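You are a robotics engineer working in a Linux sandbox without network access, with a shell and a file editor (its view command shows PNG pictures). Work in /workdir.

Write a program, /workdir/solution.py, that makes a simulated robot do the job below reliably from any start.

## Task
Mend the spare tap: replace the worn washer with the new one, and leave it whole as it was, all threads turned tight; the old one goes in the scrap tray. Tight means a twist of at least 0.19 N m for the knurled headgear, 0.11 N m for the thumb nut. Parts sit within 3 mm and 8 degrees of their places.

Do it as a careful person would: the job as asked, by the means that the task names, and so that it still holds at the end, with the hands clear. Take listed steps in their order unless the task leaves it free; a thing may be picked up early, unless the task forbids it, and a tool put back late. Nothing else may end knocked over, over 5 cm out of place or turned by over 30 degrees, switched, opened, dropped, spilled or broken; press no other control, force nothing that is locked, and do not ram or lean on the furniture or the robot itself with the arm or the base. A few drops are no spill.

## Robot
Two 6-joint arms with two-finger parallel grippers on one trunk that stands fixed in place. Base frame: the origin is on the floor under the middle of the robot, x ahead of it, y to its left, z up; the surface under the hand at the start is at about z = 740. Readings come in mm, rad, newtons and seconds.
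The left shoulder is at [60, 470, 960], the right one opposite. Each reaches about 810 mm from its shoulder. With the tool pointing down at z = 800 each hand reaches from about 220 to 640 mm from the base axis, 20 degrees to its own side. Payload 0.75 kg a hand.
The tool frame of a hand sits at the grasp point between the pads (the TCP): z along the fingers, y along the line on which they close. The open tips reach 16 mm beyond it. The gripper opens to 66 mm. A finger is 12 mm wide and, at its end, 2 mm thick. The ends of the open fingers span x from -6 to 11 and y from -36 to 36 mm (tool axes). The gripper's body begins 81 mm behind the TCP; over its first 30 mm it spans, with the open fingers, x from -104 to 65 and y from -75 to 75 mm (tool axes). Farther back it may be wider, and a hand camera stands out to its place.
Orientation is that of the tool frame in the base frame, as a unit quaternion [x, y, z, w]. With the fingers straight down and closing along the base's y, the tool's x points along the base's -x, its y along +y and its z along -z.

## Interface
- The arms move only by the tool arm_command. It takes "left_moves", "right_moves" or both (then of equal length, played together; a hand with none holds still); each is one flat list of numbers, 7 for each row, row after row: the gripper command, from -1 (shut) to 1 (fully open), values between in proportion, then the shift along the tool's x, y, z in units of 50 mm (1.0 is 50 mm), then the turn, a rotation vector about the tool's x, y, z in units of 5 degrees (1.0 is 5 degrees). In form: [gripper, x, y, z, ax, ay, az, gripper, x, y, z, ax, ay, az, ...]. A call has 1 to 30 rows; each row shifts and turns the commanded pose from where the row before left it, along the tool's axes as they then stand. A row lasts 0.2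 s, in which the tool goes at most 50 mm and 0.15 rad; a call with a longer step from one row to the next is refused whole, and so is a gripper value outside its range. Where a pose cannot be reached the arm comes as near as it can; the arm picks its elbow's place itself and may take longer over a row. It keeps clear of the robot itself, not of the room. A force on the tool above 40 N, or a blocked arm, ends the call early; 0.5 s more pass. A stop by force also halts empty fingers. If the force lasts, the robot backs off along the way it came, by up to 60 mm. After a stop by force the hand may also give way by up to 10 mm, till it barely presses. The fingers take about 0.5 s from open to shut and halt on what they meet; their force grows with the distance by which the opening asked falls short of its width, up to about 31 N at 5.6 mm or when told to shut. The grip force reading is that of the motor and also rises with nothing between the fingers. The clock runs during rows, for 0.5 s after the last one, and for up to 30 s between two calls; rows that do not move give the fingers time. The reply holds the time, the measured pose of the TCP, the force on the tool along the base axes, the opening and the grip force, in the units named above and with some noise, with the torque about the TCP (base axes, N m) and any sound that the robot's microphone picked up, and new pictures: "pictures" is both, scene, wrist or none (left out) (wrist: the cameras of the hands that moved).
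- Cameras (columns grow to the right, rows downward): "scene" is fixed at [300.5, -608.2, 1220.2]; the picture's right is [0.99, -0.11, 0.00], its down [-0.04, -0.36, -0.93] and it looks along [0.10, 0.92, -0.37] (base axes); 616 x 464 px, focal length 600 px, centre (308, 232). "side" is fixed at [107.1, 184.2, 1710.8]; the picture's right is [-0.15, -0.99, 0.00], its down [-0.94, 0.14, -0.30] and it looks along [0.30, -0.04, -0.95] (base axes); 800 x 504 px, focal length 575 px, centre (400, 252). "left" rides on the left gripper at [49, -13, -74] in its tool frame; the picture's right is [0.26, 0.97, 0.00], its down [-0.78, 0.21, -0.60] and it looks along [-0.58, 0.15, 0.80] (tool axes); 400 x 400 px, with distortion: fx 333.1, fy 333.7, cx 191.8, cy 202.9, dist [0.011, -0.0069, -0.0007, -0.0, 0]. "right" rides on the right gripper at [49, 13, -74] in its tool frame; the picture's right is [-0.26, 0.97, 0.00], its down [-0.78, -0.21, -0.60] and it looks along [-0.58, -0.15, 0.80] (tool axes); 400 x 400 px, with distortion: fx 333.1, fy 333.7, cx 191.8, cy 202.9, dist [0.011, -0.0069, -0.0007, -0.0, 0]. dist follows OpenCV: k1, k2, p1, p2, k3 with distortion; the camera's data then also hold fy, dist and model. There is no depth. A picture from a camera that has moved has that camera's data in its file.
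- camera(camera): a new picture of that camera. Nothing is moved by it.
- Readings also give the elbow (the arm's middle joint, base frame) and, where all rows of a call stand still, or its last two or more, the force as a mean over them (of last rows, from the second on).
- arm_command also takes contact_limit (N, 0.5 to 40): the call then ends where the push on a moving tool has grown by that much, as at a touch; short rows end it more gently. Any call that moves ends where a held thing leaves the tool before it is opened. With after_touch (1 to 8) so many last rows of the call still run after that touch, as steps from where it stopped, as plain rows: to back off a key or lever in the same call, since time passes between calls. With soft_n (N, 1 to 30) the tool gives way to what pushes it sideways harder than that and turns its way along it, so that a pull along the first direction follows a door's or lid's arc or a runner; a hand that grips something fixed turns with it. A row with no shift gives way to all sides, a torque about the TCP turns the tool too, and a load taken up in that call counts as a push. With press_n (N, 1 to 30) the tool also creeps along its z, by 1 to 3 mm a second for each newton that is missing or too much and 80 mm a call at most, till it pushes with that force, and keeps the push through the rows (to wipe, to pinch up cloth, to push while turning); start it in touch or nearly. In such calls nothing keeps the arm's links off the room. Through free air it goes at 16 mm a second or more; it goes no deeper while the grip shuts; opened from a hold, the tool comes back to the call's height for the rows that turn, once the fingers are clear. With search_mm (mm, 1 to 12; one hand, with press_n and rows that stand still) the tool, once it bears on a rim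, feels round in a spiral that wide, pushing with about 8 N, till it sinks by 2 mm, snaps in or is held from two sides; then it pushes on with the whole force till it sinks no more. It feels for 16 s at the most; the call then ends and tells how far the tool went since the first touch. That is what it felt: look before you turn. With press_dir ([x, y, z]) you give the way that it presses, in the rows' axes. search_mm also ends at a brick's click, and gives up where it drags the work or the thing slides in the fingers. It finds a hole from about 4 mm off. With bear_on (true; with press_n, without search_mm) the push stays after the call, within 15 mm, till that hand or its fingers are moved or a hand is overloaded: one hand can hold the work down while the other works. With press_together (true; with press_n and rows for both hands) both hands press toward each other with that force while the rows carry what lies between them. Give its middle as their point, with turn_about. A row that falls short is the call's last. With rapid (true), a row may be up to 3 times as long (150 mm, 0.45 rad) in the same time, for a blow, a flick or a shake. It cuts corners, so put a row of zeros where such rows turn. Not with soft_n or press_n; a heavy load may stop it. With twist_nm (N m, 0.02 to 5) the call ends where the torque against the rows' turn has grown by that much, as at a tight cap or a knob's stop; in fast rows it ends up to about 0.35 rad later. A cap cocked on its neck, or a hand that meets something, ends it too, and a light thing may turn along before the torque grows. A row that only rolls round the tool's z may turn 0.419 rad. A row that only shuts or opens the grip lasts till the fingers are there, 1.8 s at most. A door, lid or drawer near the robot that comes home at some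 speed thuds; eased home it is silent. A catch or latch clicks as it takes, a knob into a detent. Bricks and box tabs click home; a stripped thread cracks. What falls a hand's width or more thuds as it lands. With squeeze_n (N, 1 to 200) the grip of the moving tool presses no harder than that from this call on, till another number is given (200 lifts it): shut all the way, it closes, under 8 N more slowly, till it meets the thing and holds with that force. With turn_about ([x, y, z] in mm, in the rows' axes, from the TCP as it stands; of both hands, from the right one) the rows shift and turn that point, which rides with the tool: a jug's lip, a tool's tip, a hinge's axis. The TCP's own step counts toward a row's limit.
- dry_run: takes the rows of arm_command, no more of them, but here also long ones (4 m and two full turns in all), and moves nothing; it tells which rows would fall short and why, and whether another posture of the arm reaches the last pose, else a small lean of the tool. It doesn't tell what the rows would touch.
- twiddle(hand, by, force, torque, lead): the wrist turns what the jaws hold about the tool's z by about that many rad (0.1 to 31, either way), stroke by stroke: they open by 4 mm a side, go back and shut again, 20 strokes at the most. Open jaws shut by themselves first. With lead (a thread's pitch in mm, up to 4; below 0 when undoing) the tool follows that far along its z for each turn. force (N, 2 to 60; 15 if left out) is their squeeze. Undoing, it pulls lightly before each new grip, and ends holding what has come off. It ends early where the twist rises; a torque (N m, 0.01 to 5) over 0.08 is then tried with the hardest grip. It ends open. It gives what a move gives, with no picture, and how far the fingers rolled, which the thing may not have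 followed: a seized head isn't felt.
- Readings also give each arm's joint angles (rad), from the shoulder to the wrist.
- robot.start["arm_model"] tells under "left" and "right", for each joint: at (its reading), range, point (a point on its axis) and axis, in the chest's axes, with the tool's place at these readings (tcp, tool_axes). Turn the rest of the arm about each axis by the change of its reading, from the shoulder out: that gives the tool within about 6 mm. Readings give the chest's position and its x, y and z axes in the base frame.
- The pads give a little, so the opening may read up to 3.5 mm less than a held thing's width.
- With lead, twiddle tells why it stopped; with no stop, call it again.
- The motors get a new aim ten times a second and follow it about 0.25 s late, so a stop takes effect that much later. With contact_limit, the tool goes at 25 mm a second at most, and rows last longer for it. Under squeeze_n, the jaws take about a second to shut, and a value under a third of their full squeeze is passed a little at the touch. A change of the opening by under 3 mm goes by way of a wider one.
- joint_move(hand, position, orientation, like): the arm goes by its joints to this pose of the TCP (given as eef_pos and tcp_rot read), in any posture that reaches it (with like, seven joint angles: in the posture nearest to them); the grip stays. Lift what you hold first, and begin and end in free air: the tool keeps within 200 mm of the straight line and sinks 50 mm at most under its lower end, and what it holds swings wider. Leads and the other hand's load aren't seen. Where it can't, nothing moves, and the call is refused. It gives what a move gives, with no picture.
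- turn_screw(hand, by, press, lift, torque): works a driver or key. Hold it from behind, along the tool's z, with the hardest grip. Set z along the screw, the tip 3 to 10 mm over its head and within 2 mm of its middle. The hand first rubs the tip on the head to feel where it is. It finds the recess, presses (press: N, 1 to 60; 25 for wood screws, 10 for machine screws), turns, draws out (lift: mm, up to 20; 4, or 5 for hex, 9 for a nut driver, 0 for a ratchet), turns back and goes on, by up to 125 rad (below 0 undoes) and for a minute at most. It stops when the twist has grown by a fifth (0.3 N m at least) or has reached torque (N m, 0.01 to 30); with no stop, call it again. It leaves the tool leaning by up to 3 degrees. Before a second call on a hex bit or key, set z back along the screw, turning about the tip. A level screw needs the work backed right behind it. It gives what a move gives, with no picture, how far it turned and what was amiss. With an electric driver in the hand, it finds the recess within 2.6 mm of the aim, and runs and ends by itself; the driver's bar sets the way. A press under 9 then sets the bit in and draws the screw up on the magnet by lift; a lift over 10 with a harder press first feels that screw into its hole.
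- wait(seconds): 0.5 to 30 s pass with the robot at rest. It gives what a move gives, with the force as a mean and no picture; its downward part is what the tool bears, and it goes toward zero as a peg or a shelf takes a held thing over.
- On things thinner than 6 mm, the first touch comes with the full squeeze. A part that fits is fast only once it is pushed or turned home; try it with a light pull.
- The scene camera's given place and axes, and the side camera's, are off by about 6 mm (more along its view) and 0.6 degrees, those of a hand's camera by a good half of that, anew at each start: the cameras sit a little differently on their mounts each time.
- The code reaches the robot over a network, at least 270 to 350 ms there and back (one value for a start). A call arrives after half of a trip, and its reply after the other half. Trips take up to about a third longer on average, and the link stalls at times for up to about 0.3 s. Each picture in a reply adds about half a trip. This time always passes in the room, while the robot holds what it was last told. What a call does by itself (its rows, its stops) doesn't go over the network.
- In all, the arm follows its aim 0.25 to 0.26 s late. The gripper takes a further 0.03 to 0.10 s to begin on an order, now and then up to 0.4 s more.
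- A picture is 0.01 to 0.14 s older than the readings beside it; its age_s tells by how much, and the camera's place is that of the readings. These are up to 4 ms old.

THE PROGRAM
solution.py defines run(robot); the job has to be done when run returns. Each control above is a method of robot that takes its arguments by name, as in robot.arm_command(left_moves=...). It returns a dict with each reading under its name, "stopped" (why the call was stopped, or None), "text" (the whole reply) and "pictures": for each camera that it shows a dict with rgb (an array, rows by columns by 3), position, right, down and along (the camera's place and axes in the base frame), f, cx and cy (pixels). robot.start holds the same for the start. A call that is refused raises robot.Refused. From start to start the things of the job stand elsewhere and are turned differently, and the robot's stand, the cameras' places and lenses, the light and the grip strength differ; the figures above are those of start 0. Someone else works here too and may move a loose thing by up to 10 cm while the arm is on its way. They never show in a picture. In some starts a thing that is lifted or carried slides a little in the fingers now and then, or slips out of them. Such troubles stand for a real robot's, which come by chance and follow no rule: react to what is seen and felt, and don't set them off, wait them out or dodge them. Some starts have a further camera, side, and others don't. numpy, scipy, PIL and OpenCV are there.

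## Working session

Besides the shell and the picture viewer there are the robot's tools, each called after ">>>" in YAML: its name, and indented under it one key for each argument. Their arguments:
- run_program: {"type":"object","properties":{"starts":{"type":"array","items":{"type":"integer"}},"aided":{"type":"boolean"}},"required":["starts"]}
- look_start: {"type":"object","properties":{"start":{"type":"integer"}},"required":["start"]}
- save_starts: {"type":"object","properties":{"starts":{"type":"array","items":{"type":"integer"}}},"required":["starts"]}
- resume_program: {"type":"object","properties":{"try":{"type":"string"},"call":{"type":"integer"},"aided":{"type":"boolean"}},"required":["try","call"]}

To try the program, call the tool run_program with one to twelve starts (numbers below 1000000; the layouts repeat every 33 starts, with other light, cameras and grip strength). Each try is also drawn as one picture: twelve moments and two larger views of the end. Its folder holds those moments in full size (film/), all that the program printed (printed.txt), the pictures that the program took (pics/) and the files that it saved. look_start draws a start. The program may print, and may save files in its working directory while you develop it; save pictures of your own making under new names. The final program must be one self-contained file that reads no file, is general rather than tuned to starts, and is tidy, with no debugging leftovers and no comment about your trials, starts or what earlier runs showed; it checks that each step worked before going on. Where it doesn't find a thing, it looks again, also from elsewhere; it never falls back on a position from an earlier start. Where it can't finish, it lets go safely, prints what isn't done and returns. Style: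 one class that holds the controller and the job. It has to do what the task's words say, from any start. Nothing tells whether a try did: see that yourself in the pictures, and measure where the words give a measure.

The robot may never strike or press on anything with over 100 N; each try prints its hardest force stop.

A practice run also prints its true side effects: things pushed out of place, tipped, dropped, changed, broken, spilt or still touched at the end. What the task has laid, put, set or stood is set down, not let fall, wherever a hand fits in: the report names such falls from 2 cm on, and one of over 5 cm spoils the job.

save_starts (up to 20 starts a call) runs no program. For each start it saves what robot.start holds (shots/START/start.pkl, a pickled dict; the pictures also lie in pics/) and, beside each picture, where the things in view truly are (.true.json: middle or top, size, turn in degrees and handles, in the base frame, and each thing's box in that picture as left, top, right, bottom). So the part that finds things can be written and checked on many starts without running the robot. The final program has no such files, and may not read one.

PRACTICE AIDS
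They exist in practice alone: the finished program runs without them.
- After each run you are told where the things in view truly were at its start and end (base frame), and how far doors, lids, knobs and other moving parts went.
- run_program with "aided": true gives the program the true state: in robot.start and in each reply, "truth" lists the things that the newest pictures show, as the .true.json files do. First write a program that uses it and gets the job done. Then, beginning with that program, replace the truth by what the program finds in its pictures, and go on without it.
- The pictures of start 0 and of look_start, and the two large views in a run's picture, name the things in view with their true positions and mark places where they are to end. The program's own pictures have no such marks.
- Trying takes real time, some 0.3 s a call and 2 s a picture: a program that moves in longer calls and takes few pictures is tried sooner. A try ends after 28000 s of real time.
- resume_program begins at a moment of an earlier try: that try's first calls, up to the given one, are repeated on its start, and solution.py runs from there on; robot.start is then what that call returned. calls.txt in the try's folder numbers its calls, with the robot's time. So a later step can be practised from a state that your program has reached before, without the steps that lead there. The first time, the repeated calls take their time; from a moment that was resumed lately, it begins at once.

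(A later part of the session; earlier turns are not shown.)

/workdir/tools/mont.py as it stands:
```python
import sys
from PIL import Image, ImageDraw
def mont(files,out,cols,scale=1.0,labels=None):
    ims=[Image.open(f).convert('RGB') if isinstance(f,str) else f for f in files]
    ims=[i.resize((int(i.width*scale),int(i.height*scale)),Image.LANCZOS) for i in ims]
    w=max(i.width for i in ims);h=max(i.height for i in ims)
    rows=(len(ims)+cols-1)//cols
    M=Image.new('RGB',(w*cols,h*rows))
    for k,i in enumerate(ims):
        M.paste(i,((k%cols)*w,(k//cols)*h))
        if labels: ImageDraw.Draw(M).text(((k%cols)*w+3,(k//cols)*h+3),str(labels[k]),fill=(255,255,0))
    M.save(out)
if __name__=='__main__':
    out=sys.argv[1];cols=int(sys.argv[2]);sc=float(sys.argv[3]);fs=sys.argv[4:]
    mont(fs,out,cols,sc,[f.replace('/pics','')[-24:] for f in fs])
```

View /workdir/tmp/a.png

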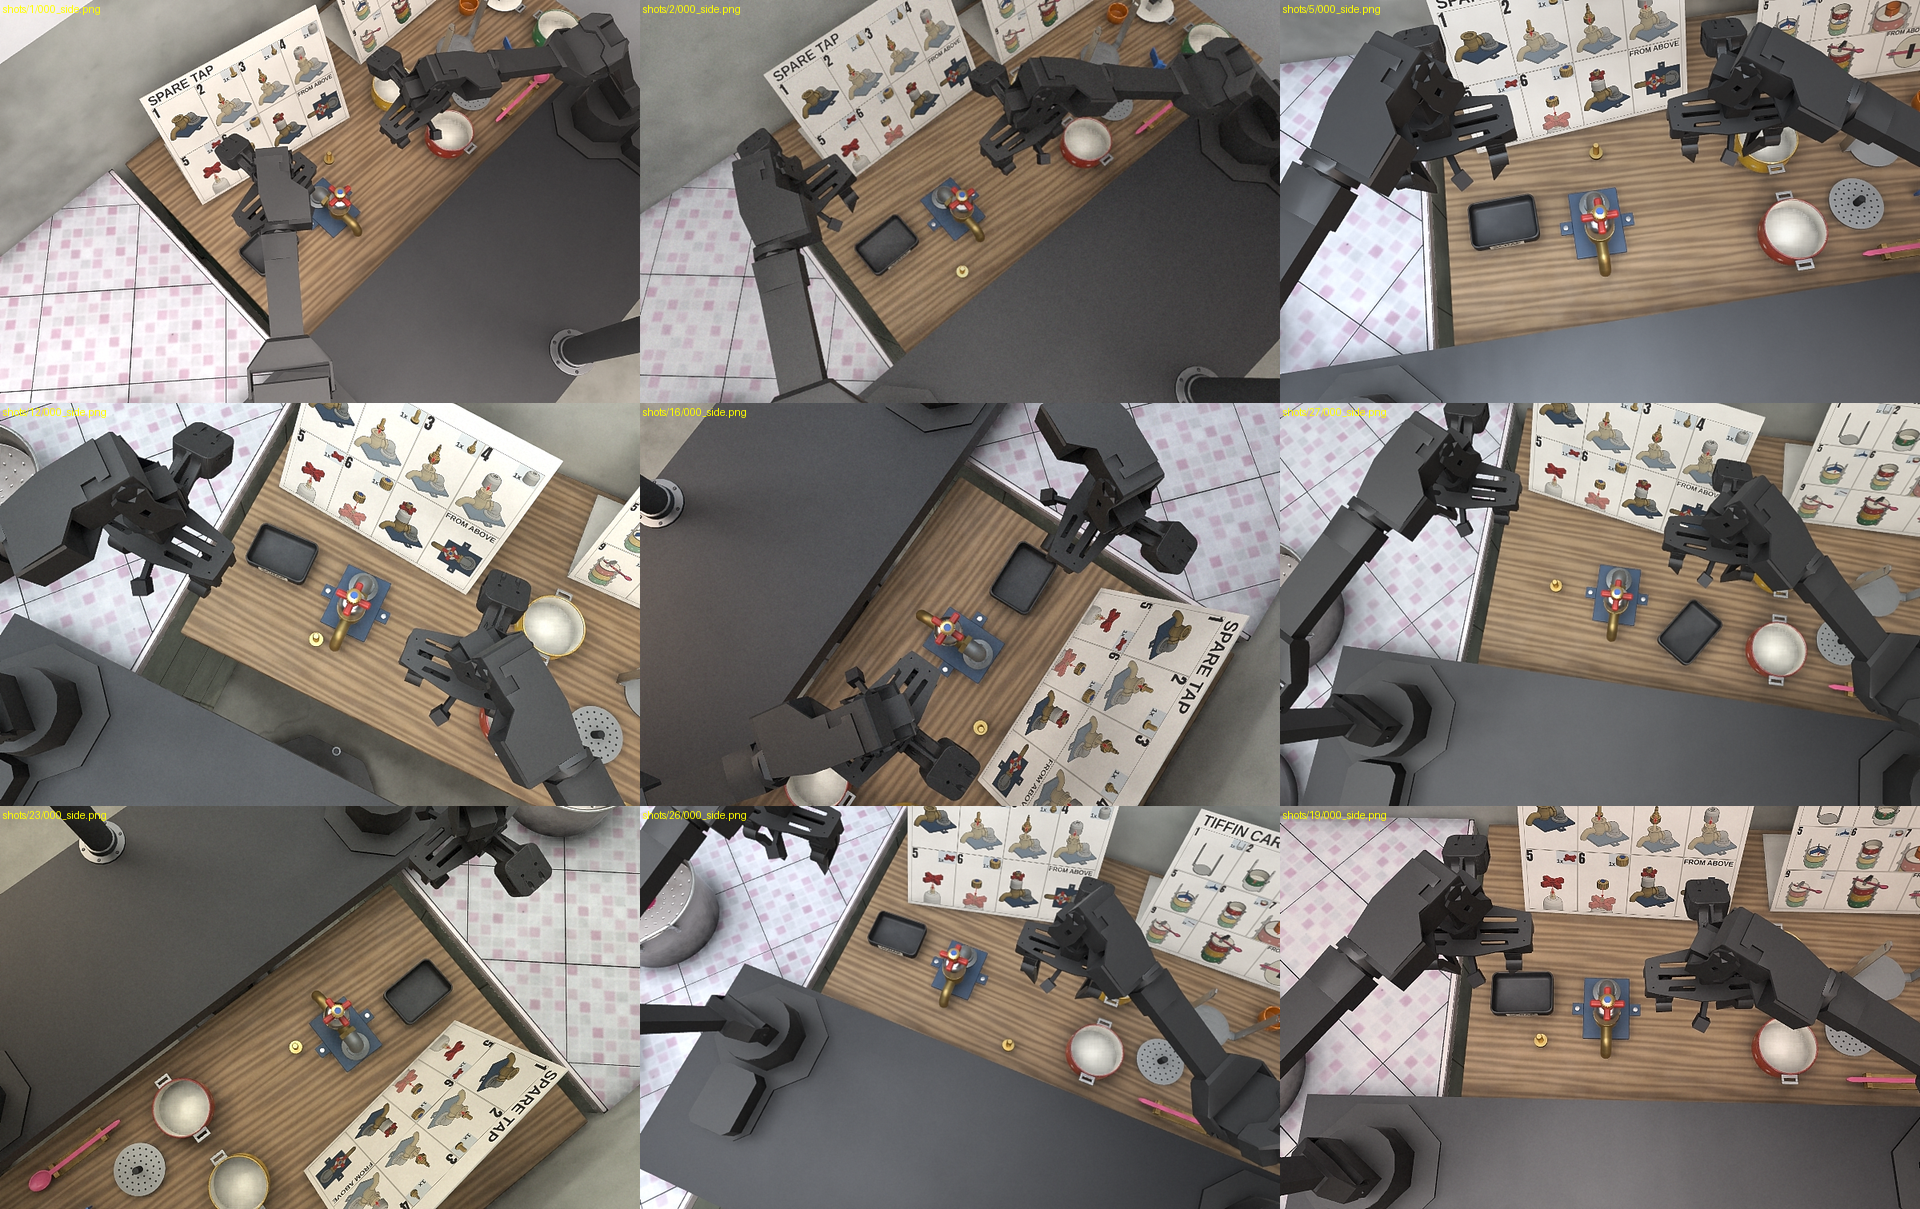

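View /workdir/tmp/b.png

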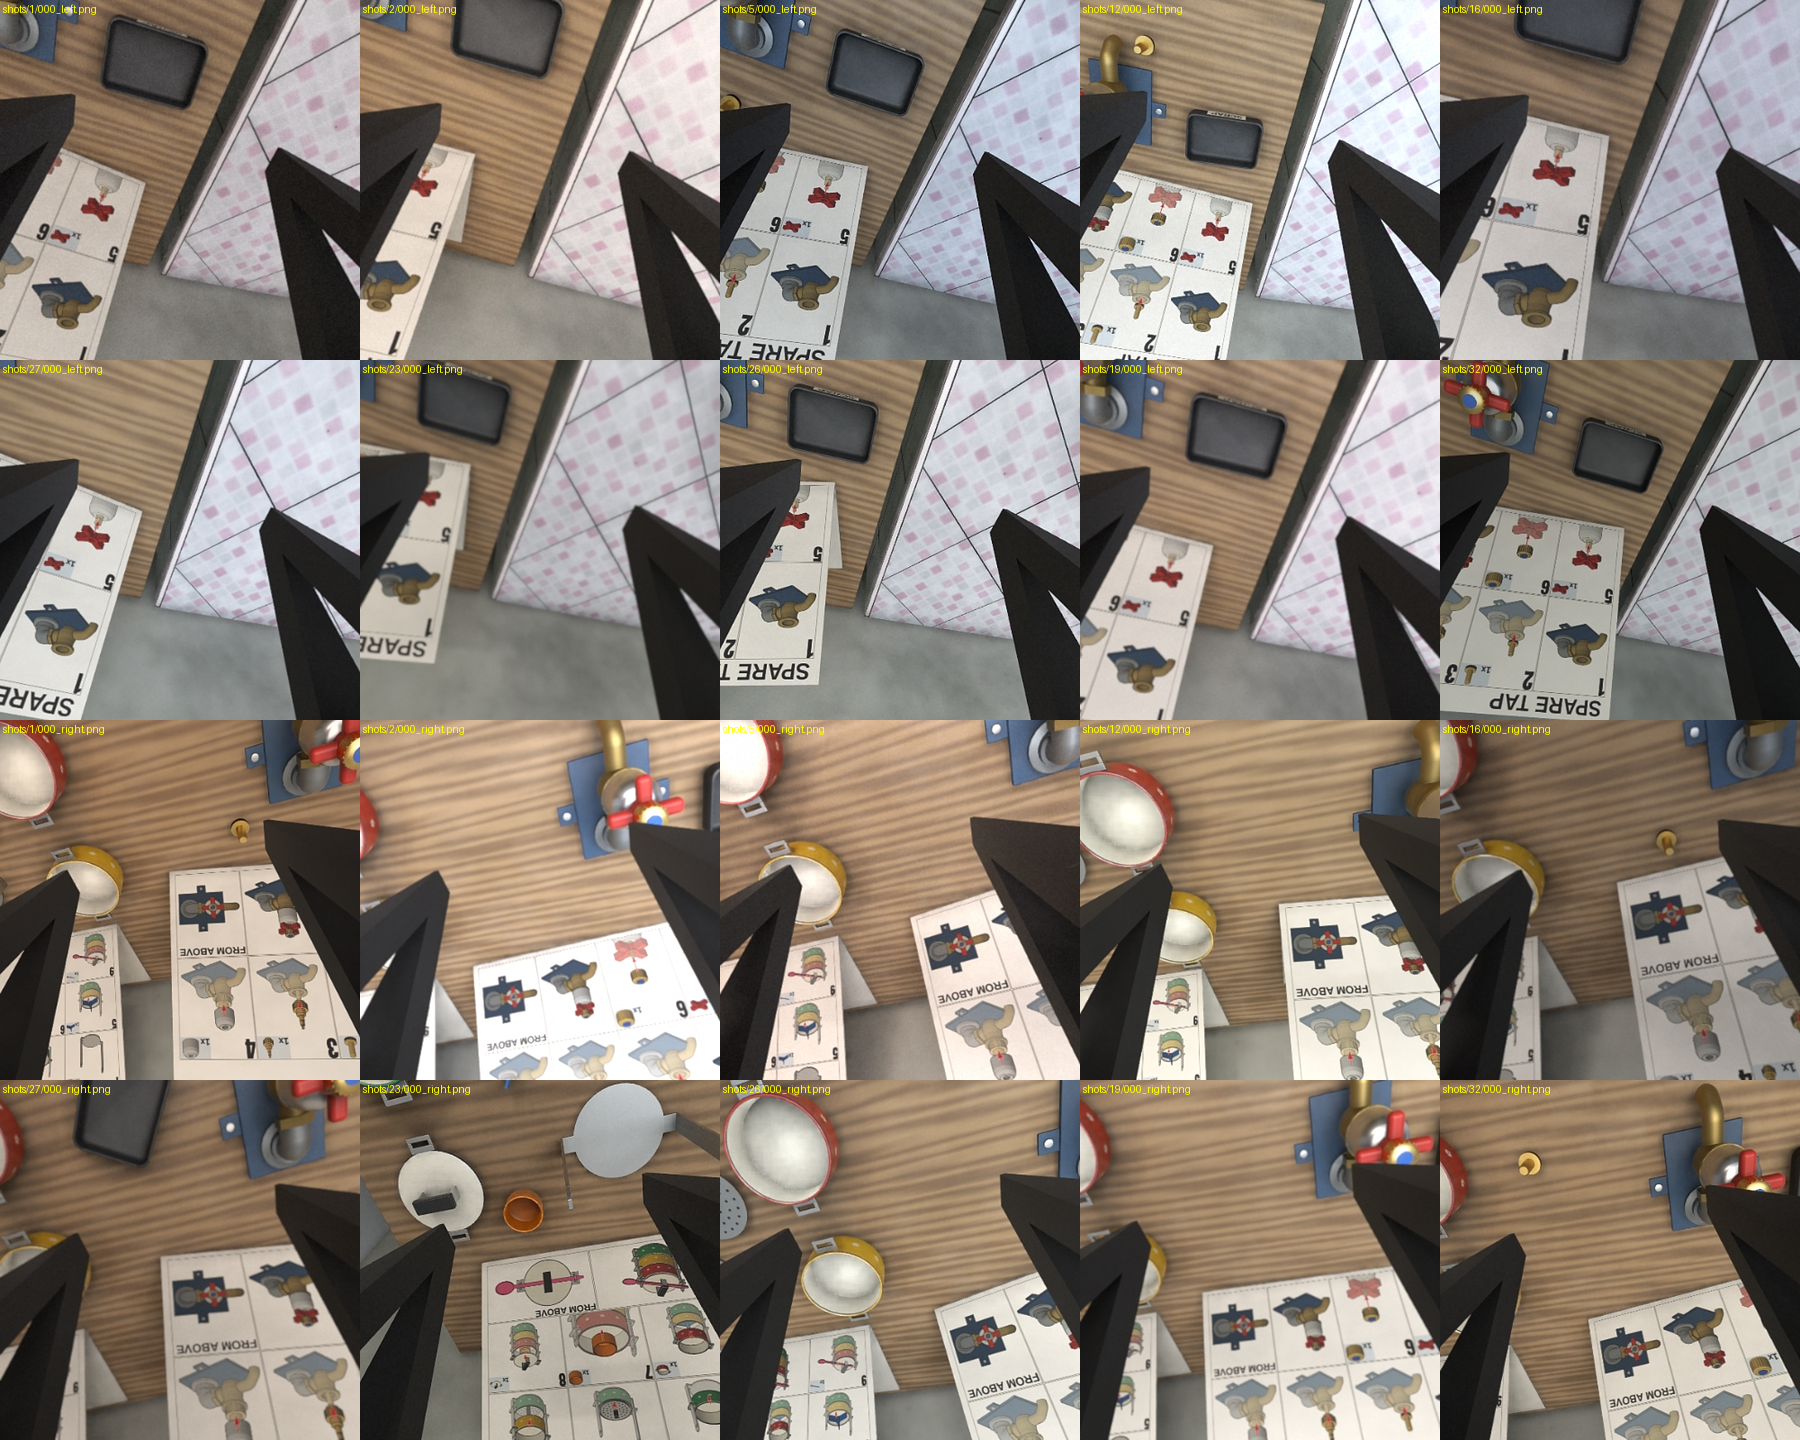

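```bash
cd /workdir; mkdir -p dev; cat > dev/base.py <<'E'
import numpy as np, pickle, time, os
from scipy.spatial.transform import Rotation as Rot
np.set_printoptions(precision=2, suppress=True, linewidth=160)
DOWN = np.array([[-1.,0,0],[0,1,0],[0,0,-1]])
def rz(a): return Rot.from_rotvec([0,0,a]).as_matrix()
def rv(v): return Rot.from_rotvec(v).as_matrix()
def down(yaw_deg): return rz(np.radians(yaw_deg))@DOWN
class Ex:
    def __init__(s, robot):
        s.robot=robot; s.r=robot.start; s.log=[('start',{},robot.start)]
        s.grip={'left':1.,'right':1.}
        s.cmd={h:s.pose(h) for h in ('left','right')}
    def call(s,name,**k):
        r=getattr(s.robot,name)(**k)
        s.log.append((name,k,r))
        if 'left_eef_pos' in r: s.r=r
        return r
    def save(s): pickle.dump(s.log,open('log.pkl','wb'))
    def pose(s,h='left'): return np.array(s.r[h+'_eef_pos'],float), Rot.from_quat(s.r[h+'_tcp_rot']).as_matrix()
    def rows(s,p0,R0,p1,R1,g,step=30,astep=0.12):
        w=Rot.from_matrix(R0.T@R1).as_rotvec(); d=p1-p0
        n=int(max(1,np.ceil(np.linalg.norm(d)/step),np.ceil(np.linalg.norm(w)/astep)))
        out=[]; R=R0
        for i in range(n):
            out.append([g,*(R.T@d/n/50),*(np.degrees(w/n)/5)]); R=R@rv(w/n)
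        return out
    def send(s,h,rows,**k):
        for i in range(0,len(rows),30):
            r=s.call('arm_command',**{h+'_moves':[float(x) for row in rows[i:i+30] for x in row]},**k)
            if r['stopped']: print('STOP',r['stopped']); break
        return r
    def truth(s,name):
        for n,k,r in s.log[::-1]:
            t=r.get('truth')
            if t is None: continue
            if isinstance(t,dict): t=t['things']
            for x in t:
                if x['name']==name: return x
E
cat > solution.py <<'E'
import sys, os
print(os.getcwd(), sys.path, os.listdir('.'), os.path.exists('/workdir/dev/base.py'))
E
cat dev/base.py >> solution.py; cat >> solution.py <<'E'
def run(robot):
    e=Ex(robot)
    print(robot.start.keys()); print(robot.start.get('truth'))
    print([x for x in dir(robot) if not x.startswith('_')])
    z=[1,0,0,0,0,0,0]
    for i in range(3):
        r=e.send('left',[z]*2); print(r['clock'],e.pose()[0], r['left_tcp_rot'])
    print(r['text']); print(r.keys()); print(r.get('truth'))
    for d in ([10,0,0],[-10,0,0],[0,10,0],[0,-10,0],[0,0,10],[0,0,-10],[1,0,0],[1,0,0],[1,0,0],[1,0,0],[1,0,0],[-1,0,0],[-1,0,0],[-1,0,0],[-1,0,0],[-1,0,0],[-1,0,0],[0,0,1],[0,0,1],[0,0,1],[0,0,1],[0,0,1],[0,0,1],[0,0,-1],[0,0,-1],[0,0,-1],[0,0,-1],[0,0,-1],[0,0,-1]):
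        r=e.send('left',[[1,*(np.array(d)/50),0,0,0],z]); print(d,r['clock'],e.pose()[0], r['left_tcp_rot'],r['left_wrist_force'],r['left_torque'])
    r=e.call('camera',camera='left'); print(r['text'],r.keys(),r.get('truth'))
    r=e.call('dry_run',left_moves=[1,-10,0,0,0,0,0]); print(r)
    e.save()
E
```

```text
(no output)
```

>>> run_program:
  starts: [0]
  aided: true

```text
start 0: the program ran to its end; ended at 43 s after 34 calls; force stops 0; side effects: none; picture: runs/004_start0/film.png
truly, at the start (base frame, mm): new washer middle [319.0, 146.0, 759.0], turned -176.0 degrees; bell cover middle [436.0, 100.0, 838.0], turned -90.0 degrees; cross handle middle [436.0, 100.0, 870.0], turned -90.0 degrees; thumb nut middle [436.0, 100.0, 885.0], turned -90.0 degrees; scrap top [491.0, 265.0, 744.0], turned -88.0 degrees; scrap tray middle [491.0, 265.0, 753.0], turned -88.0 degrees; red tin middle [391.0, -235.0, 763.0], turned 0.0 degrees
truly, at the end (base frame, mm): new washer middle [319.0, 146.0, 759.0], turned -176.0 degrees; bell cover middle [436.0, 100.0, 838.0], turned -90.0 degrees; cross handle middle [436.0, 100.0, 870.0], turned -90.0 degrees; thumb nut middle [436.0, 100.0, 885.0], turned -90.0 degrees; scrap top [491.0, 265.0, 744.0], turned -88.0 degrees; scrap tray middle [491.0, 265.0, 753.0], turned -88.0 degrees; red tin middle [391.0, -235.0, 763.0], turned 0.0 degrees
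0] [-0.02, -0.05, 0.08]
[0, 0, -1] 40.7 [ 349.4  313.3 1076.7] [0.0, 1.0, 0.004, -0.01] [-4.3, 2.2, -2.9] [0.0, -0.13, 0.05]
[0, 0, -1] 42.0 [ 349.3  313.4 1077.9] [0.0, 1.0, 0.004, -0.01] [-6.2, 2.5, -3.9] [0.02, -0.08, 0.07]
taken dict_keys(['stopped', 'text', 'taken', 'truth', 'pictures']) [{'name': 'new washer', 'centre': [319.0, 146.0, 759.0], 'size': [25.0, 25.0, 39.0], 'yaw': -176.0, 'tilt': 0, 'foot_top_z': [740.0, 779.0]}, {'name': 'bell cover', 'centre': [436.0, 100.0, 838.0], 'size': [48.0, 48.0, 40.0], 'yaw': -90.0, 'tilt': 0, 'foot_top_z': [818.0, 858.0]}, {'name': 'cross handle', 'centre': [436.0, 100.0, 870.0], 'size': [60.0, 60.0, 12.0], 'yaw': -90.0, 'tilt': 0, 'foot_top_z': [864.0, 877.0]}, {'name': 'thumb nut', 'centre': [436.0, 100.0, 885.0], 'size': [23.0, 23.0, 16.0], 'yaw': -90.0, 'tilt': 0, 'foot_top_z': [877.0, 893.0]}, {'name': 'scrap', 'top': [491.0, 265.0, 744.0], 'size': [114.0, 79.0], 'yaw': -88.0}, {'name': 'scrap tray', 'centre': [491.0, 265.0, 753.0], 'size': [120.0, 85.0, 26.0], 'yaw': -88.0, 'tilt': 0, 'foot_top_z': [740.0, 766.0]}, {'name': 'red tin', 'centre': [391.0, -235.0, 763.0], 'size': [143.0, 111.0, 46.0], 'yaw': 0.0, 'tilt': 0, 'foot_top_z': [740.0, 786.0]}]
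{'stopped': None, 'text': 'left hand would fall short: row 1 (row 1: the arm is stretched; short by 304.0 mm and 0.0 rad; no clear posture reaches the last pose from here)', 'left hand would fall short': 'row 1 (row 1: the arm is stretched; short by 304.0 mm and 0.0 rad; no clear posture reaches the last pose from here)', 'truth': [{'name': 'new washer', 'centre': [319.0, 146.0, 759.0], 'size': [25.0, 25.0, 39.0], 'yaw': -176.0, 'tilt': 0, 'foot_top_z': [740.0, 779.0]}, {'name': 'bell cover', 'centre': [436.0, 100.0, 838.0], 'size': [48.0, 48.0, 40.0], 'yaw': -90.0, 'tilt': 0, 'foot_top_z': [818.0, 858.0]}, {'name': 'cross handle', 'centre': [436.0, 100.0, 870.0], 'size': [60.0, 60.0, 12.0], 'yaw': -90.0, 'tilt': 0, 'foot_top_z': [864.0, 877.0]}, {'name': 'thumb nut', 'centre': [436.0, 100.0, 885.0], 'size': [23.0, 23.0, 16.0], 'yaw': -90.0, 'tilt': 0, 'foot_top_z': [877.0, 893.0]}, {'name': 'scrap', 'top': [491.0, 265.0, 744.0], 'size': [114.0, 79.0], 'yaw': -88.0}, {'name': 'scrap tray', 'centre': [491.0, 265.0, 753.0], 'size': [120.0, 85.0, 26.0], 'yaw': -88.0, 'tilt': 0, 'foot_top_z': [740.0, 766.0]}, {'name': 'red tin', 'centre': [391.0, -235.0, 763.0], 'size': [143.0, 111.0, 46.0], 'yaw': 0.0, 'tilt': 0, 'foot_top_z': [740.0, 786.0]}], 'pictures': {}}
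```

```bash
cd /workdir; ls -R runs/004_start0 | head -40; cut -c1-420 runs/004_start0/printed.txt | head -70; head -5 runs/004_start0/calls.txt
```

```text
runs/004_start0:
calls.txt
film
film.png
log.pkl
pics
printed.txt
solution.py

runs/004_start0/film:
00_0s.png
01_5s.png
02_10s.png
03_10s.png
04_15s.png
05_21s.png
06_26s.png
07_32s.png
08_37s.png
09_37s.png
10_42s.png
11_43s.png

runs/004_start0/pics:
000_left.json
000_left.png
000_right.json
000_right.png
000_scene.json
000_scene.png
000_side.json
000_side.png
041_left.json
041_left.png
dict_keys(['stopped', 'text', 'clock', 'left_eef_pos', 'left_tcp_rot', 'left_wrist_force', 'left_torque', 'left_width', 'left_finger_force', 'left_joint angles', 'left_elbow', 'right_eef_pos', 'right_tcp_rot', 'right_wrist_force', 'right_torque', 'right_width', 'right_finger_force', 'right_joint angles', 'right_elbow', 'chest position', 'chest axes', 'truth', 'pictures', 'arm_model'])
[{'name': 'new washer', 'centre': [319.0, 146.0, 759.0], 'size': [25.0, 25.0, 39.0], 'yaw': -176.0, 'tilt': 0, 'foot_top_z': [740.0, 779.0]}, {'name': 'bell cover', 'centre': [436.0, 100.0, 838.0], 'size': [48.0, 48.0, 40.0], 'yaw': -90.0, 'tilt': 0, 'foot_top_z': [818.0, 858.0]}, {'name': 'cross handle', 'centre': [436.0, 100.0, 870.0], 'size': [60.0, 60.0, 12.0], 'yaw': -90.0, 'tilt': 0, 'foot_top_z': [864.0, 877.0
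['Refused', 'start']
1.2 [ 349.6  313.1 1079.2] [0.0, 1.0, 0.004, -0.01]
2.5 [ 349.6  313.1 1079.2] [0.0, 1.0, 0.004, -0.01]
3.8 [ 349.6  313.1 1079.2] [0.0, 1.0, 0.004, -0.009]
clock: 3.8
left_eef_pos: [349.6, 313.1, 1079.2]
left_tcp_rot: [0.0, 1.0, 0.004, -0.009]
left_wrist_force: [0.5, 0.2, 0.0]
left_mean force: [-0.53, 0.14, -0.28]
left_torque: [0.05, 0.02, 0.05]
left_width: 66.0
left_finger_force: 0.0
left_joint angles: [0.496, -0.086, 0.0, 1.606, 0.002, 1.642, 0.494]
left_elbow: [90.0, 454.0, 1264.1]
right_eef_pos: [287.3, -5.7, 1031.3]
right_tcp_rot: [-0.004, 1.0, -0.011, -0.005]
right_wrist_force: [1.9, 2.2, 1.1]
right_mean force: [1.64, 2.81, 1.34]
right_torque: [-0.06, 0.05, 0.0]
right_width: 66.0
right_finger_force: 0.0
right_joint angles: [1.115, 0.653, 0.0, 0.688, 0.002, 1.824, 1.107]
right_elbow: [160.9, -264.0, 1162.1]
left joints allow a turn about the tool's z of: [3.491, -2.443]
chest position: [0.0, -0.1, 960.1]
chest axes: [[1.0, 0.0, 0.0], [0.0, 1.0, 0.0], [0.0, 0.0, 1.0]]
dict_keys(['stopped', 'text', 'clock', 'left_eef_pos', 'left_tcp_rot', 'left_wrist_force', 'left_mean force', 'left_torque', 'left_width', 'left_finger_force', 'left_joint angles', 'left_elbow', 'right_eef_pos', 'right_tcp_rot', 'right_wrist_force', 'right_mean force', 'right_torque', 'right_width', 'right_finger_force', 'right_joint angles', 'right_elbow', "left joints allow a turn about the tool's z of", 'chest pos
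[{'name': 'new washer', 'centre': [319.0, 146.0, 759.0], 'size': [25.0, 25.0, 39.0], 'yaw': -176.0, 'tilt': 0, 'foot_top_z': [740.0, 779.0]}, {'name': 'bell cover', 'centre': [436.0, 100.0, 838.0], 'size': [48.0, 48.0, 40.0], 'yaw': -90.0, 'tilt': 0, 'foot_top_z': [818.0, 858.0]}, {'name': 'cross handle', 'centre': [436.0, 100.0, 870.0], 'size': [60.0, 60.0, 12.0], 'yaw': -90.0, 'tilt': 0, 'foot_top_z': [864.0, 877.0
[10, 0, 0] 5.1 [ 343.3  314.3 1078.5] [0.0, 1.0, 0.005, -0.011] [8.0, -2.5, 3.6] [0.05, 0.03, -0.08]
[-10, 0, 0] 6.4 [ 346.6  312.3 1078.4] [0.001, 1.0, 0.005, -0.011] [-6.5, 2.3, -4.9] [-0.03, -0.04, 0.09]
[0, 10, 0] 7.7 [ 350.8  320.3 1078.6] [0.001, 1.0, 0.004, -0.011] [4.5, -4.4, 3.2] [0.05, -0.01, 0.09]
[0, -10, 0] 8.9 [ 348.8  316.5 1078.3] [0.0, 1.0, 0.004, -0.011] [-6.2, 3.5, -5.4] [0.0, -0.08, -0.07]
[0, 0, 10] 10.2 [ 351.1  315.  1072.2] [0.0, 1.0, 0.002, -0.006] [3.5, -0.8, 3.2] [0.06, 0.07, -0.11]
[0, 0, -10] 11.6 [ 348.5  316.3 1077. ] [0.0, 1.0, 0.005, -0.011] [-5.2, 3.8, -4.3] [-0.02, -0.07, -0.03]
[1, 0, 0] 12.8 [ 348.6  316.2 1077.2] [0.0, 1.0, 0.005, -0.011] [-2.7, 2.4, -2.4] [0.03, -0.02, -0.11]
[1, 0, 0] 14.1 [ 348.4  315.8 1077.4] [0.0, 1.0, 0.005, -0.011] [0.0, 2.7, -2.3] [0.01, -0.08, -0.06]
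[1, 0, 0] 15.4 [ 348.1  315.1 1077.6] [0.0, 1.0, 0.005, -0.011] [2.9, 0.6, 1.2] [0.06, 0.07, -0.11]
[1, 0, 0] 16.8 [ 347.9  314.8 1077.6] [0.0, 1.0, 0.005, -0.011] [5.4, -2.1, 3.5] [0.09, 0.07, -0.1]
[1, 0, 0] 18.3 [ 347.6  314.6 1077.5] [0.0, 1.0, 0.005, -0.011] [4.2, -0.8, 0.9] [-0.02, -0.08, -0.1]
[-1, 0, 0] 19.5 [ 347.3  314.2 1077.4] [0.0, 1.0, 0.005, -0.011] [4.6, -1.4, 0.2] [0.01, -0.07, -0.07]
[-1, 0, 0] 20.8 [ 347.2  314.2 1077.5] [0.0, 1.0, 0.005, -0.011] [2.5, -0.7, -0.6] [0.01, -0.1, -0.05]
[-1, 0, 0] 22.2 [ 347.   314.2 1077.6] [0.0, 1.0, 0.005, -0.011] [-2.0, 1.1, -2.5] [0.0, -0.11, -0.01]
[-1, 0, 0] 23.5 [ 347.1  314.1 1077.7] [0.0, 1.0, 0.005, -0.011] [-1.8, 1.4, -1.9] [0.07, 0.09, -0.01]
[-1, 0, 0] 24.8 [ 347.2  314.1 1077.9] [0.0, 1.0, 0.005, -0.011] [-4.7, 2.2, -3.6] [0.02, 0.01, 0.04]
[-1, 0, 0] 26.2 [ 348.3  313.7 1077.8] [0.0, 1.0, 0.005, -0.011] [-6.3, 2.8, -4.6] [0.05, -0.07, 0.02]
[0, 0, 1] 27.4 [ 348.6  313.6 1077.9] [0.0, 1.0, 0.004, -0.01] [-3.9, 1.1, -1.9] [0.04, 0.09, -0.01]
[0, 0, 1] 28.7 [ 349.   312.9 1078.1] [0.0, 1.0, 0.004, -0.009] [-2.8, 1.0, -0.9] [0.05, 0.04, 0.08]
[0, 0, 1] 30.1 [ 349.9  313.1 1077.9] [0.0, 1.0, 0.003, -0.007] [-1.2, 0.4, 1.1] [0.08, 0.07, 0.08]
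[0, 0, 1] 31.5 [ 350.4  312.8 1077.7] [0.0, 1.0, 0.003, -0.006] [-0.5, -0.1, 2.0] [0.04, 0.08, 0.07]
[0, 0, 1] 32.9 [ 351.   312.2 1077.7] [0.0, 1.0, 0.002, -0.004] [1.1, -0.8, 3.8] [0.04, 0.07, 0.04]
[0, 0, 1] 34.1 [ 350.9  312.3 1077.5] [0.0, 1.0, 0.002, -0.005] [0.5, 0.2, 2.8] [0.05, 0.07, 0.03]
[0, 0, -1] 35.4 [ 350.9  312.4 1077.2] [0.0, 1.0, 0.002, -0.005] [-0.1, -0.8, 3.1] [0.07, 0.03, 0.05]
[0, 0, -1] 36.7 [ 350.5  312.6 1077. ] [0.0, 1.0, 0.003, -0.006] [-1.5, -1.5, 0.1] [0.0, -0.09, 0.11]
[0, 0, -1] 38.1 [ 350.   312.9 1077. ] [0.0, 1.0, 0.003, -0.008] [-3.0, 1.2, -0.7] [-0.01, -0.08, 0.05]
[0, 0, -1] 39.4 [ 349.8  313.1 1076.5] [0.0, 1.0, 0.003, -0.009] [-4.9, 3.2, -3.0] [-0.02, -0.05, 0.08]
[0, 0, -1] 40.7 [ 349.4  313.3 1076.7] [0.0, 1.0, 0.004, -0.01] [-4.3, 2.2, -2.9] [0.0, -0.13, 0.05]
[0, 0, -1] 42.0 [ 349.3  313.4 1077.9] [0.0, 1.0, 0.004, -0.01] [-6.2, 2.5, -3.9] [0.02, -0.08, 0.07]
taken dict_keys(['stopped', 'text', 'taken', 'truth', 'pictures']) [{'name': 'new washer', 'centre': [319.0, 146.0, 759.0], 'size': [25.0, 25.0, 39.0], 'yaw': -176.0, 'tilt': 0, 'foot_top_z': [740.0, 779.0]}, {'name': 'bell cover', 'centre': [436.0, 100.0, 838.0], 'size': [48.0, 48.0, 40.0], 'yaw': -90.0, 'tilt': 0, 'foot_top_z': [818.0, 858.0]}, {'name': 'cross handle', 'centre': [436.0, 100.0, 870.0], 'size': [60.0
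{'stopped': None, 'text': 'left hand would fall short: row 1 (row 1: the arm is stretched; short by 304.0 mm and 0.0 rad; no clear posture reaches the last pose from here)', 'left hand would fall short': 'row 1 (row 1: the arm is stretched; short by 304.0 mm and 0.0 rad; no clear posture reaches the last pose from here)', 'truth': [{'name': 'new washer', 'centre': [319.0, 146.0, 759.0], 'size': [25.0, 25.0, 39.0], 'y
1 1.2 s arm_command
2 2.5 s arm_command
3 3.8 s arm_command
4 5.1 s arm_command
5 6.4 s arm_command
```

```bash
cd /workdir; cat >> dev/base.py <<'E'
    def go(s,p,R,h='left',g=None,step=30,astep=0.12,hold=1,**k):
        if g is not None: s.grip[h]=g
        p=np.array(p,float); p0,R0=s.cmd[h]
        rows=s.rows(p0,R0,p,R,s.grip[h],step,astep)+[[s.grip[h],0,0,0,0,0,0]]*hold
        r=s.send(h,rows,**k); s.cmd[h]=(p,R); return r
    def err(s,p,R,h='left'):
        q,Q=s.pose(h); return q-np.array(p), np.degrees(Rot.from_matrix(Q@R.T).as_rotvec())
CAM={'left':np.array([49,-13,-74.]),'right':np.array([49,13,-74.])}
AX={'left':np.array([-0.58,0.15,0.80]),'right':np.array([-0.58,-0.15,0.80])}
def aim(target,dist,R,h='left'):
    return np.array(target)-R@(AX[h]*dist+CAM[h])
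E
cat > solution.py <<'E'
import sys; sys.path.insert(0,'/workdir/dev')
from base import *
def run(robot):
    e=Ex(robot)
    T=np.array(e.truth('thumb nut')['centre']); T[2]=740
    e.go([287,-150,1080],down(0),'right')
    def shot(p,R):
        r=e.go(p,R,hold=3,pictures='wrist'); print(r['clock'],p,*e.err(p,R),r['left_joint angles'],r['left_wrist_force'])
    for yaw in (0,-45,-90,-135,-90,0,45,90):
        R=down(yaw)
        for off,z in (([0,0,0],300),([30,0,0],230),([0,0,0],185)):
            shot(T+R@np.array(off,float)+[0,0,z],R)
    e.go(T+[0,0,280],down(-45))
    for yaw,lean in ((-45,0),(-45,-20),(-45,-40),(-90,-40),(-10,-30)):
        R=down(yaw)@rv([0,np.radians(lean),0])
        shot(aim(T+[0,0,80],220,R),R)
    e.save()
E
```

```text
(no output)
```

>>> run_program:
  starts: [0]
  aided: true

```text
start 0: the program ran to its end; ended at 81 s after 31 calls; force stops 0; side effects: none; picture: runs/005_start0/film.png
truly, at the start (base frame, mm): new washer middle [319.0, 146.0, 759.0], turned -176.0 degrees; bell cover middle [436.0, 100.0, 838.0], turned -90.0 degrees; cross handle middle [436.0, 100.0, 870.0], turned -90.0 degrees; thumb nut middle [436.0, 100.0, 885.0], turned -90.0 degrees; scrap top [491.0, 265.0, 744.0], turned -88.0 degrees; scrap tray middle [491.0, 265.0, 753.0], turned -88.0 degrees; red tin middle [391.0, -235.0, 763.0], turned 0.0 degrees
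truly, at the end (base frame, mm): new washer middle [319.0, 146.0, 759.0], turned -176.0 degrees; bell cover middle [436.0, 100.0, 838.0], turned -90.0 degrees; cross handle middle [436.0, 100.0, 870.0], turned -90.0 degrees; knurled headgear middle [436.0, 100.0, 848.0], turned -90.0 degrees; thumb nut middle [436.0, 100.0, 885.0], turned -90.0 degrees; scrap top [491.0, 265.0, 744.0], turned -88.0 degrees; red tin middle [391.0, -235.0, 763.0], turned 0.0 degrees; scrap tray middle [491.0, 265.0, 753.0], turned -88.0 degrees; yellow tin middle [571.0, -235.0, 763.0], turned 0.0 degrees; tap leaflet middle [722.0, 127.0, 873.0], turned -83.0 degrees; rice rack middle [431.0, -375.0, 755.0], turned -90.0 degrees; spoon rest middle [334.0, -448.0, 748.0], turned -90.0 degrees; long spoon middle [334.0, -451.0, 757.0], turned -90.0 degrees
7, 1.895, -1.573] [-11.3, 12.8, -6.5]
29.9 [457.21 121.21 970.  ] [  0.59  -1.41 -10.2 ] [0.97 0.65 0.18] [0.724, 0.677, 0.0, 0.885, -0.005, 1.602, -1.632] [12.2, -10.5, 3.0]
32.0 [436. 100. 925.] [ 2.1  0.6 -6.8] [ 0.59  0.37 -0.08] [0.775, 0.674, 0.0, 1.03, -0.005, 1.452, -1.583] [8.4, -7.8, 1.4]
35.1 [ 436.  100. 1040.] [ 2.   2.1 -0.9] [ 0.65  0.   -0.16] [0.775, 0.733, 0.0, 0.513, -0.009, 1.904, -0.803] [-12.2, 11.8, -6.5]
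37.4 [436. 130. 970.] [ 1.4 -2.  -9.2] [ 1.05  0.57 -0.  ] [0.738, 0.578, 0.0, 1.052, -0.007, 1.532, -0.833] [10.7, -9.8, 1.4]
39.5 [436. 100. 925.] [1.2 5.1 1. ] [ 0.65  0.16 -0.16] [0.771, 0.653, 0.0, 1.04, -0.007, 1.461, -0.801] [-8.7, 8.9, -1.5]
44.0 [ 436.  100. 1040.] [ 3.1  2.5 -1.1] [ 0.8   0.23 -0.11] [0.773, 0.744, 0.0, 0.494, -0.009, 1.916, 0.768] [-11.2, 11.2, -6.5]
46.3 [406. 100. 970.] [  4.1   2.2 -11.1] [ 1.26  0.57 -0.11] [0.813, 0.576, 0.0, 1.065, -0.007, 1.525, 0.81] [9.8, -10.8, 1.4]
48.4 [436. 100. 925.] [-0.8  2.5 -2.2] [0.8  0.23 0.  ] [0.778, 0.656, 0.0, 1.044, -0.007, 1.454, 0.778] [-9.9, 8.1, -1.8]
51.4 [ 436.  100. 1040.] [ 0.5  1.8 -1.4] [ 0.57  0.11 -0.48] [0.777, 0.721, 0.0, 0.538, -0.007, 1.892, 1.55] [-11.8, 11.3, -7.0]
53.6 [414.79  78.79 970.  ] [ 5.11  0.41 -8.9 ] [0.95 0.39 0.03] [0.829, 0.681, 0.0, 0.874, -0.007, 1.606, 1.614] [11.3, -10.4, 2.4]
55.7 [436. 100. 925.] [ 2.8 -1.6 -4.8] [0.62 0.01 0.18] [0.778, 0.679, 0.0, 1.014, -0.005, 1.459, 1.567] [7.4, -7.6, 1.7]
58.8 [ 436.  100. 1040.] [ 0.4  1.4 -1.5] [ 0.57  0.08 -0.16] [0.777, 0.724, 0.0, 0.532, -0.005, 1.894, 2.344] [-11.7, 11.7, -5.6]
61.1 [436.  70. 970.] [4.3 1.3 2.1] [-0.   -0.32  0.08] [0.812, 0.775, 0.0, 0.663, -0.005, 1.698, 2.382] [1.9, -1.6, 3.2]
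63.2 [436. 100. 925.] [  1.6   1.1 -12.4] [1.05 0.73 0.32] [0.775, 0.682, 0.0, 1.033, -0.005, 1.447, 2.351] [10.0, -11.0, 0.0]
71.0 [366.28 141.44 922.  ] [ 3.02  2.26 -6.5 ] [ 0.79  0.42 -0.03] [0.815, 0.393, 0.0, 1.515, -0.005, 1.25, 0.03] [7.9, -6.3, -0.4]
73.4 [344.96 162.75 888.97] [ 4.14  0.75 -4.37] [0.94 0.06 0.15] [0.827, 0.171, 0.0, 2.012, -0.045, 0.625, 0.073] [6.0, -5.6, -2.4]
75.3 [332.92 174.79 847.61] [ 7.48 -1.09  6.99] [2.41 2.26 0.61] [0.831, 0.141, 0.0, 2.323, -0.75, 0.052, 0.792] [3.7, -2.9, -0.9]
76.7 [416.   225.78 847.61] [-76.9  -53.38   6.59] [ 3.    0.71 44.22] [0.831, 0.141, 0.0, 2.33, -0.792, 0.037, 0.812] [1.7, -3.4, -0.3]
80.8 [315.27 100.98 869.03] [ 40.03 -84.48  -1.23] [ 3.5   0.82 44.15] [1.171, 0.881, 0.0, 0.904, -0.499, 1.531, 1.815] [-4.8, 14.0, 0.5]
```

```bash
cd /workdir; ls runs/005_start0/pics/*_left.png | wc -l; python3 tools/mont.py tmp/a.png 6 0.8 $(ls runs/005_start0/pics/*_left.png | tail -29 | sed -n '1,12p;19,29p'); python3 - <<'E'
import pickle
L=pickle.load(open('/workdir/runs/005_start0/log.pkl','rb'))
print(L[-2][2]['text'])
E
```

```text
30
clock: 76.7
left_eef_pos: [339.1, 172.4, 854.2]
left_tcp_rot: [0.37, 0.873, -0.12, 0.294]
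left_wrist_force: [1.7, -3.4, -0.3]
left_torque: [0.1, -0.02, 0.07]
left_width: 66.0
left_finger_force: 0.0
left_joint angles: [0.831, 0.141, 0.0, 2.33, -0.792, 0.037, 0.812]
left_elbow: [128.0, 394.9, 1249.1]
left hand out of reach, approached as far as the arm can: row 1 (row 1: the arm can't take that pose from this posture; short by 13.0 mm and 0.105 rad)
right_eef_pos: [287.2, -152.3, 1079.1]
right_tcp_rot: [0.001, 1.0, 0.002, 0.0]
right_wrist_force: [0.2, -0.2, 0.2]
right_torque: [-0.01, -0.01, -0.03]
right_width: 66.0
right_finger_force: 0.1
right_joint angles: [0.949, 0.106, 0.0, 1.375, 0.002, 1.658, 0.951]
right_elbow: [113.0, -396.0, 1251.9]
left joints allow a turn about the tool's z of: [4.363, -2.967]
chest position: [0.0, -0.1, 960.1]
chest axes: [[1.0, 0.0, 0.0], [0.0, 1.0, 0.0], [0.0, 0.0, 1.0]]
```

View /workdir/tmp/a.png

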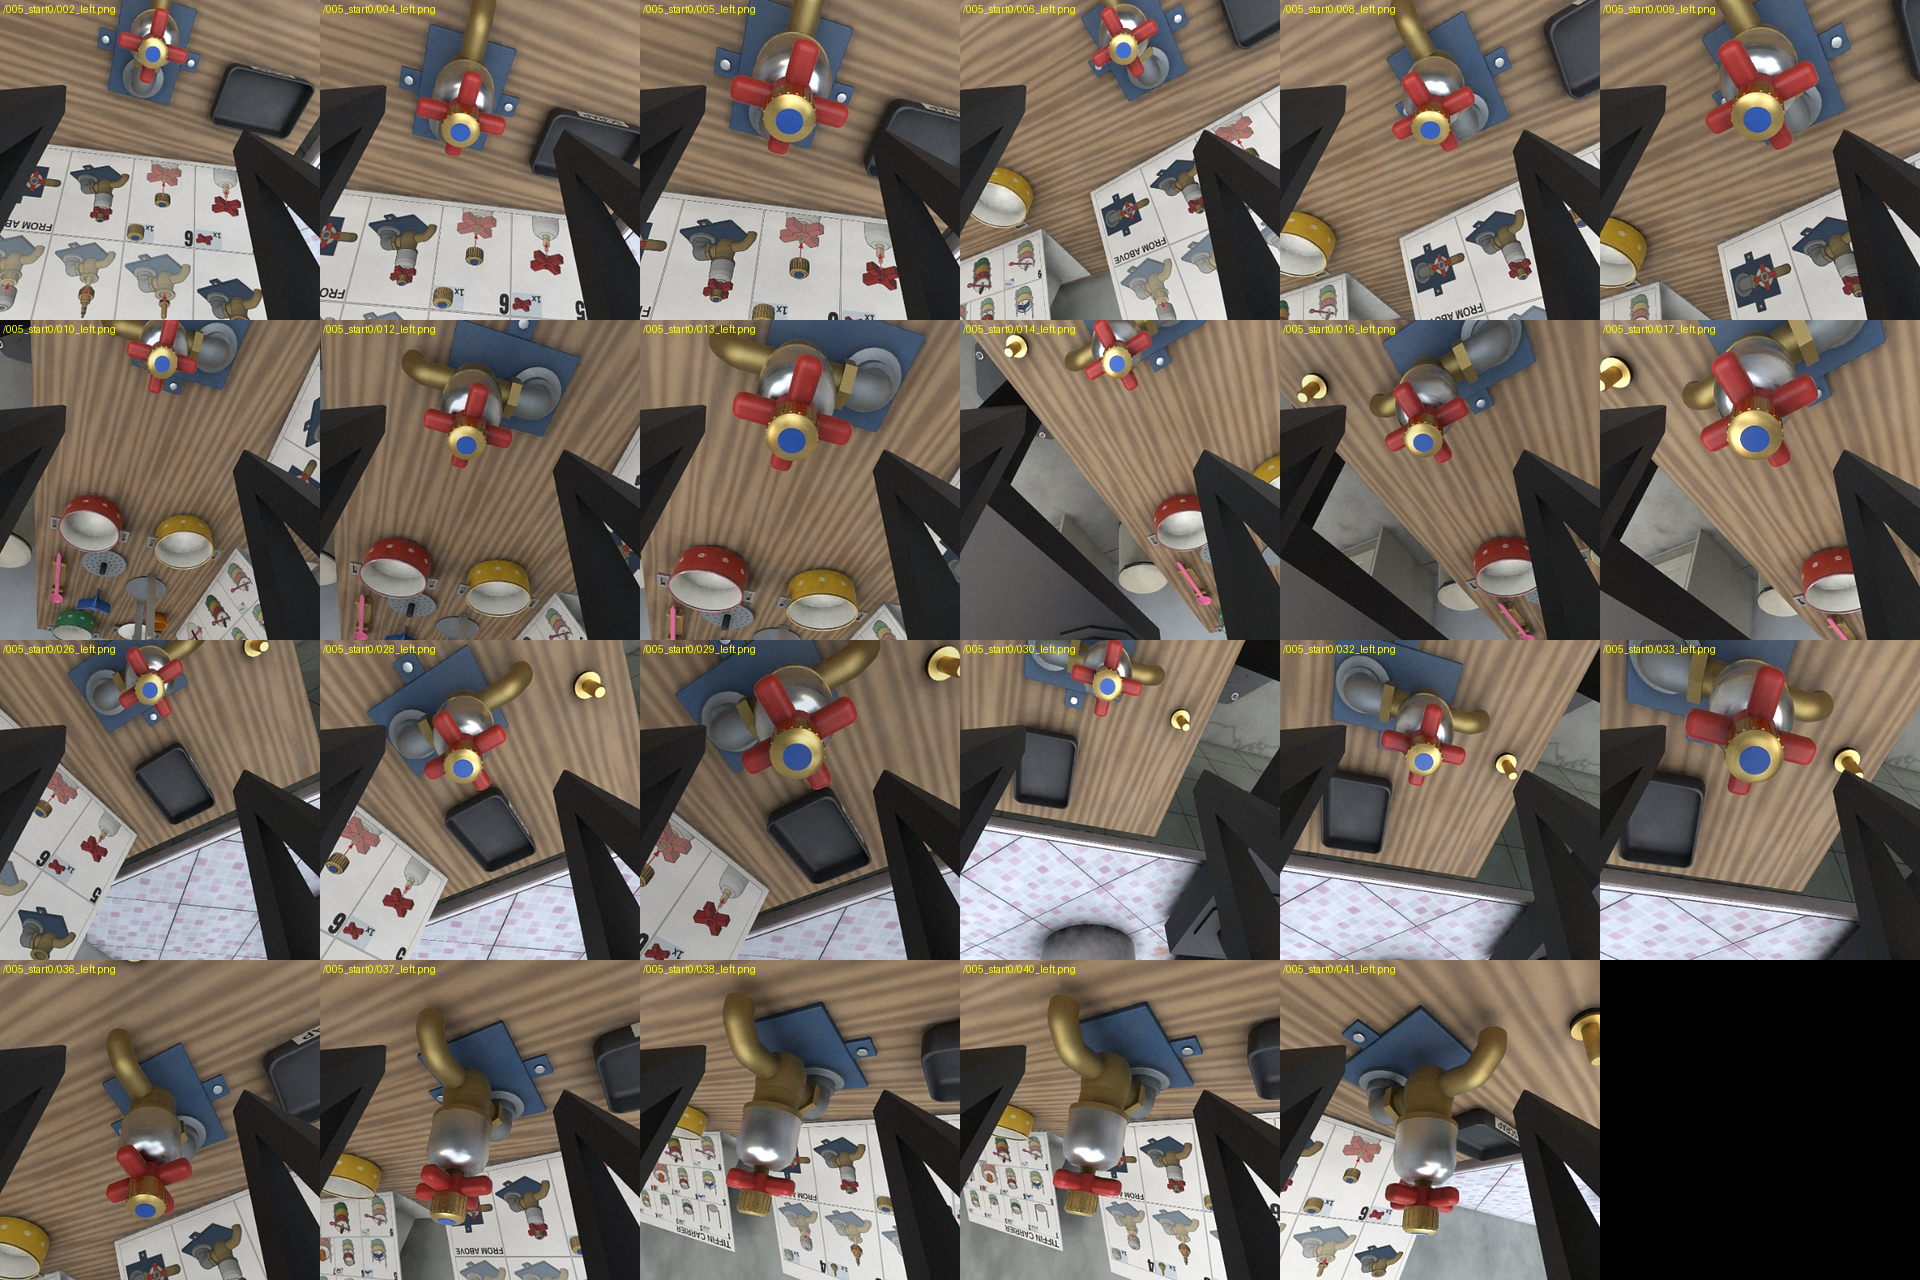

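```bash
cd /workdir; cat > tools/grid.py <<'E'
import sys
from PIL import Image, ImageDraw
def grid(f,box,sc):
    im=Image.open(f).convert('RGB').crop(box); im=im.resize((im.width*sc,im.height*sc),Image.BICUBIC)
    d=ImageDraw.Draw(im)
    for x in range((box[0]//20+1)*20,box[2],20):
        X=(x-box[0]+.5)*sc; d.line([(X,0),(X,8)],fill=(255,255,0)); d.text((X+2,8),str(x),fill=(255,255,0))
        for y in range((box[1]//20+1)*20,box[3],20):
            Y=(y-box[1]+.5)*sc; d.ellipse([X-1,Y-1,X+1,Y+1],fill=(0,255,0))
    for y in range((box[1]//20+1)*20,box[3],20):
        Y=(y-box[1]+.5)*sc; d.line([(0,Y),(8,Y)],fill=(255,255,0)); d.text((10,Y-5),str(y),fill=(255,255,0))
    return im
E
python3 - <<'E'
import sys; sys.path.insert(0,'tools')
from grid import *; from mont import mont
P='runs/005_start0/pics/'
mont([grid(P+'004_left.png',(70,10,290,230),4),grid(P+'012_left.png',(90,0,330,200),4),grid(P+'041_left.png',(70,50,300,350),3),grid(P+'038_left.png',(90,30,310,330),3)],'tmp/a.png',2)
E
```

```text
(no output)
```

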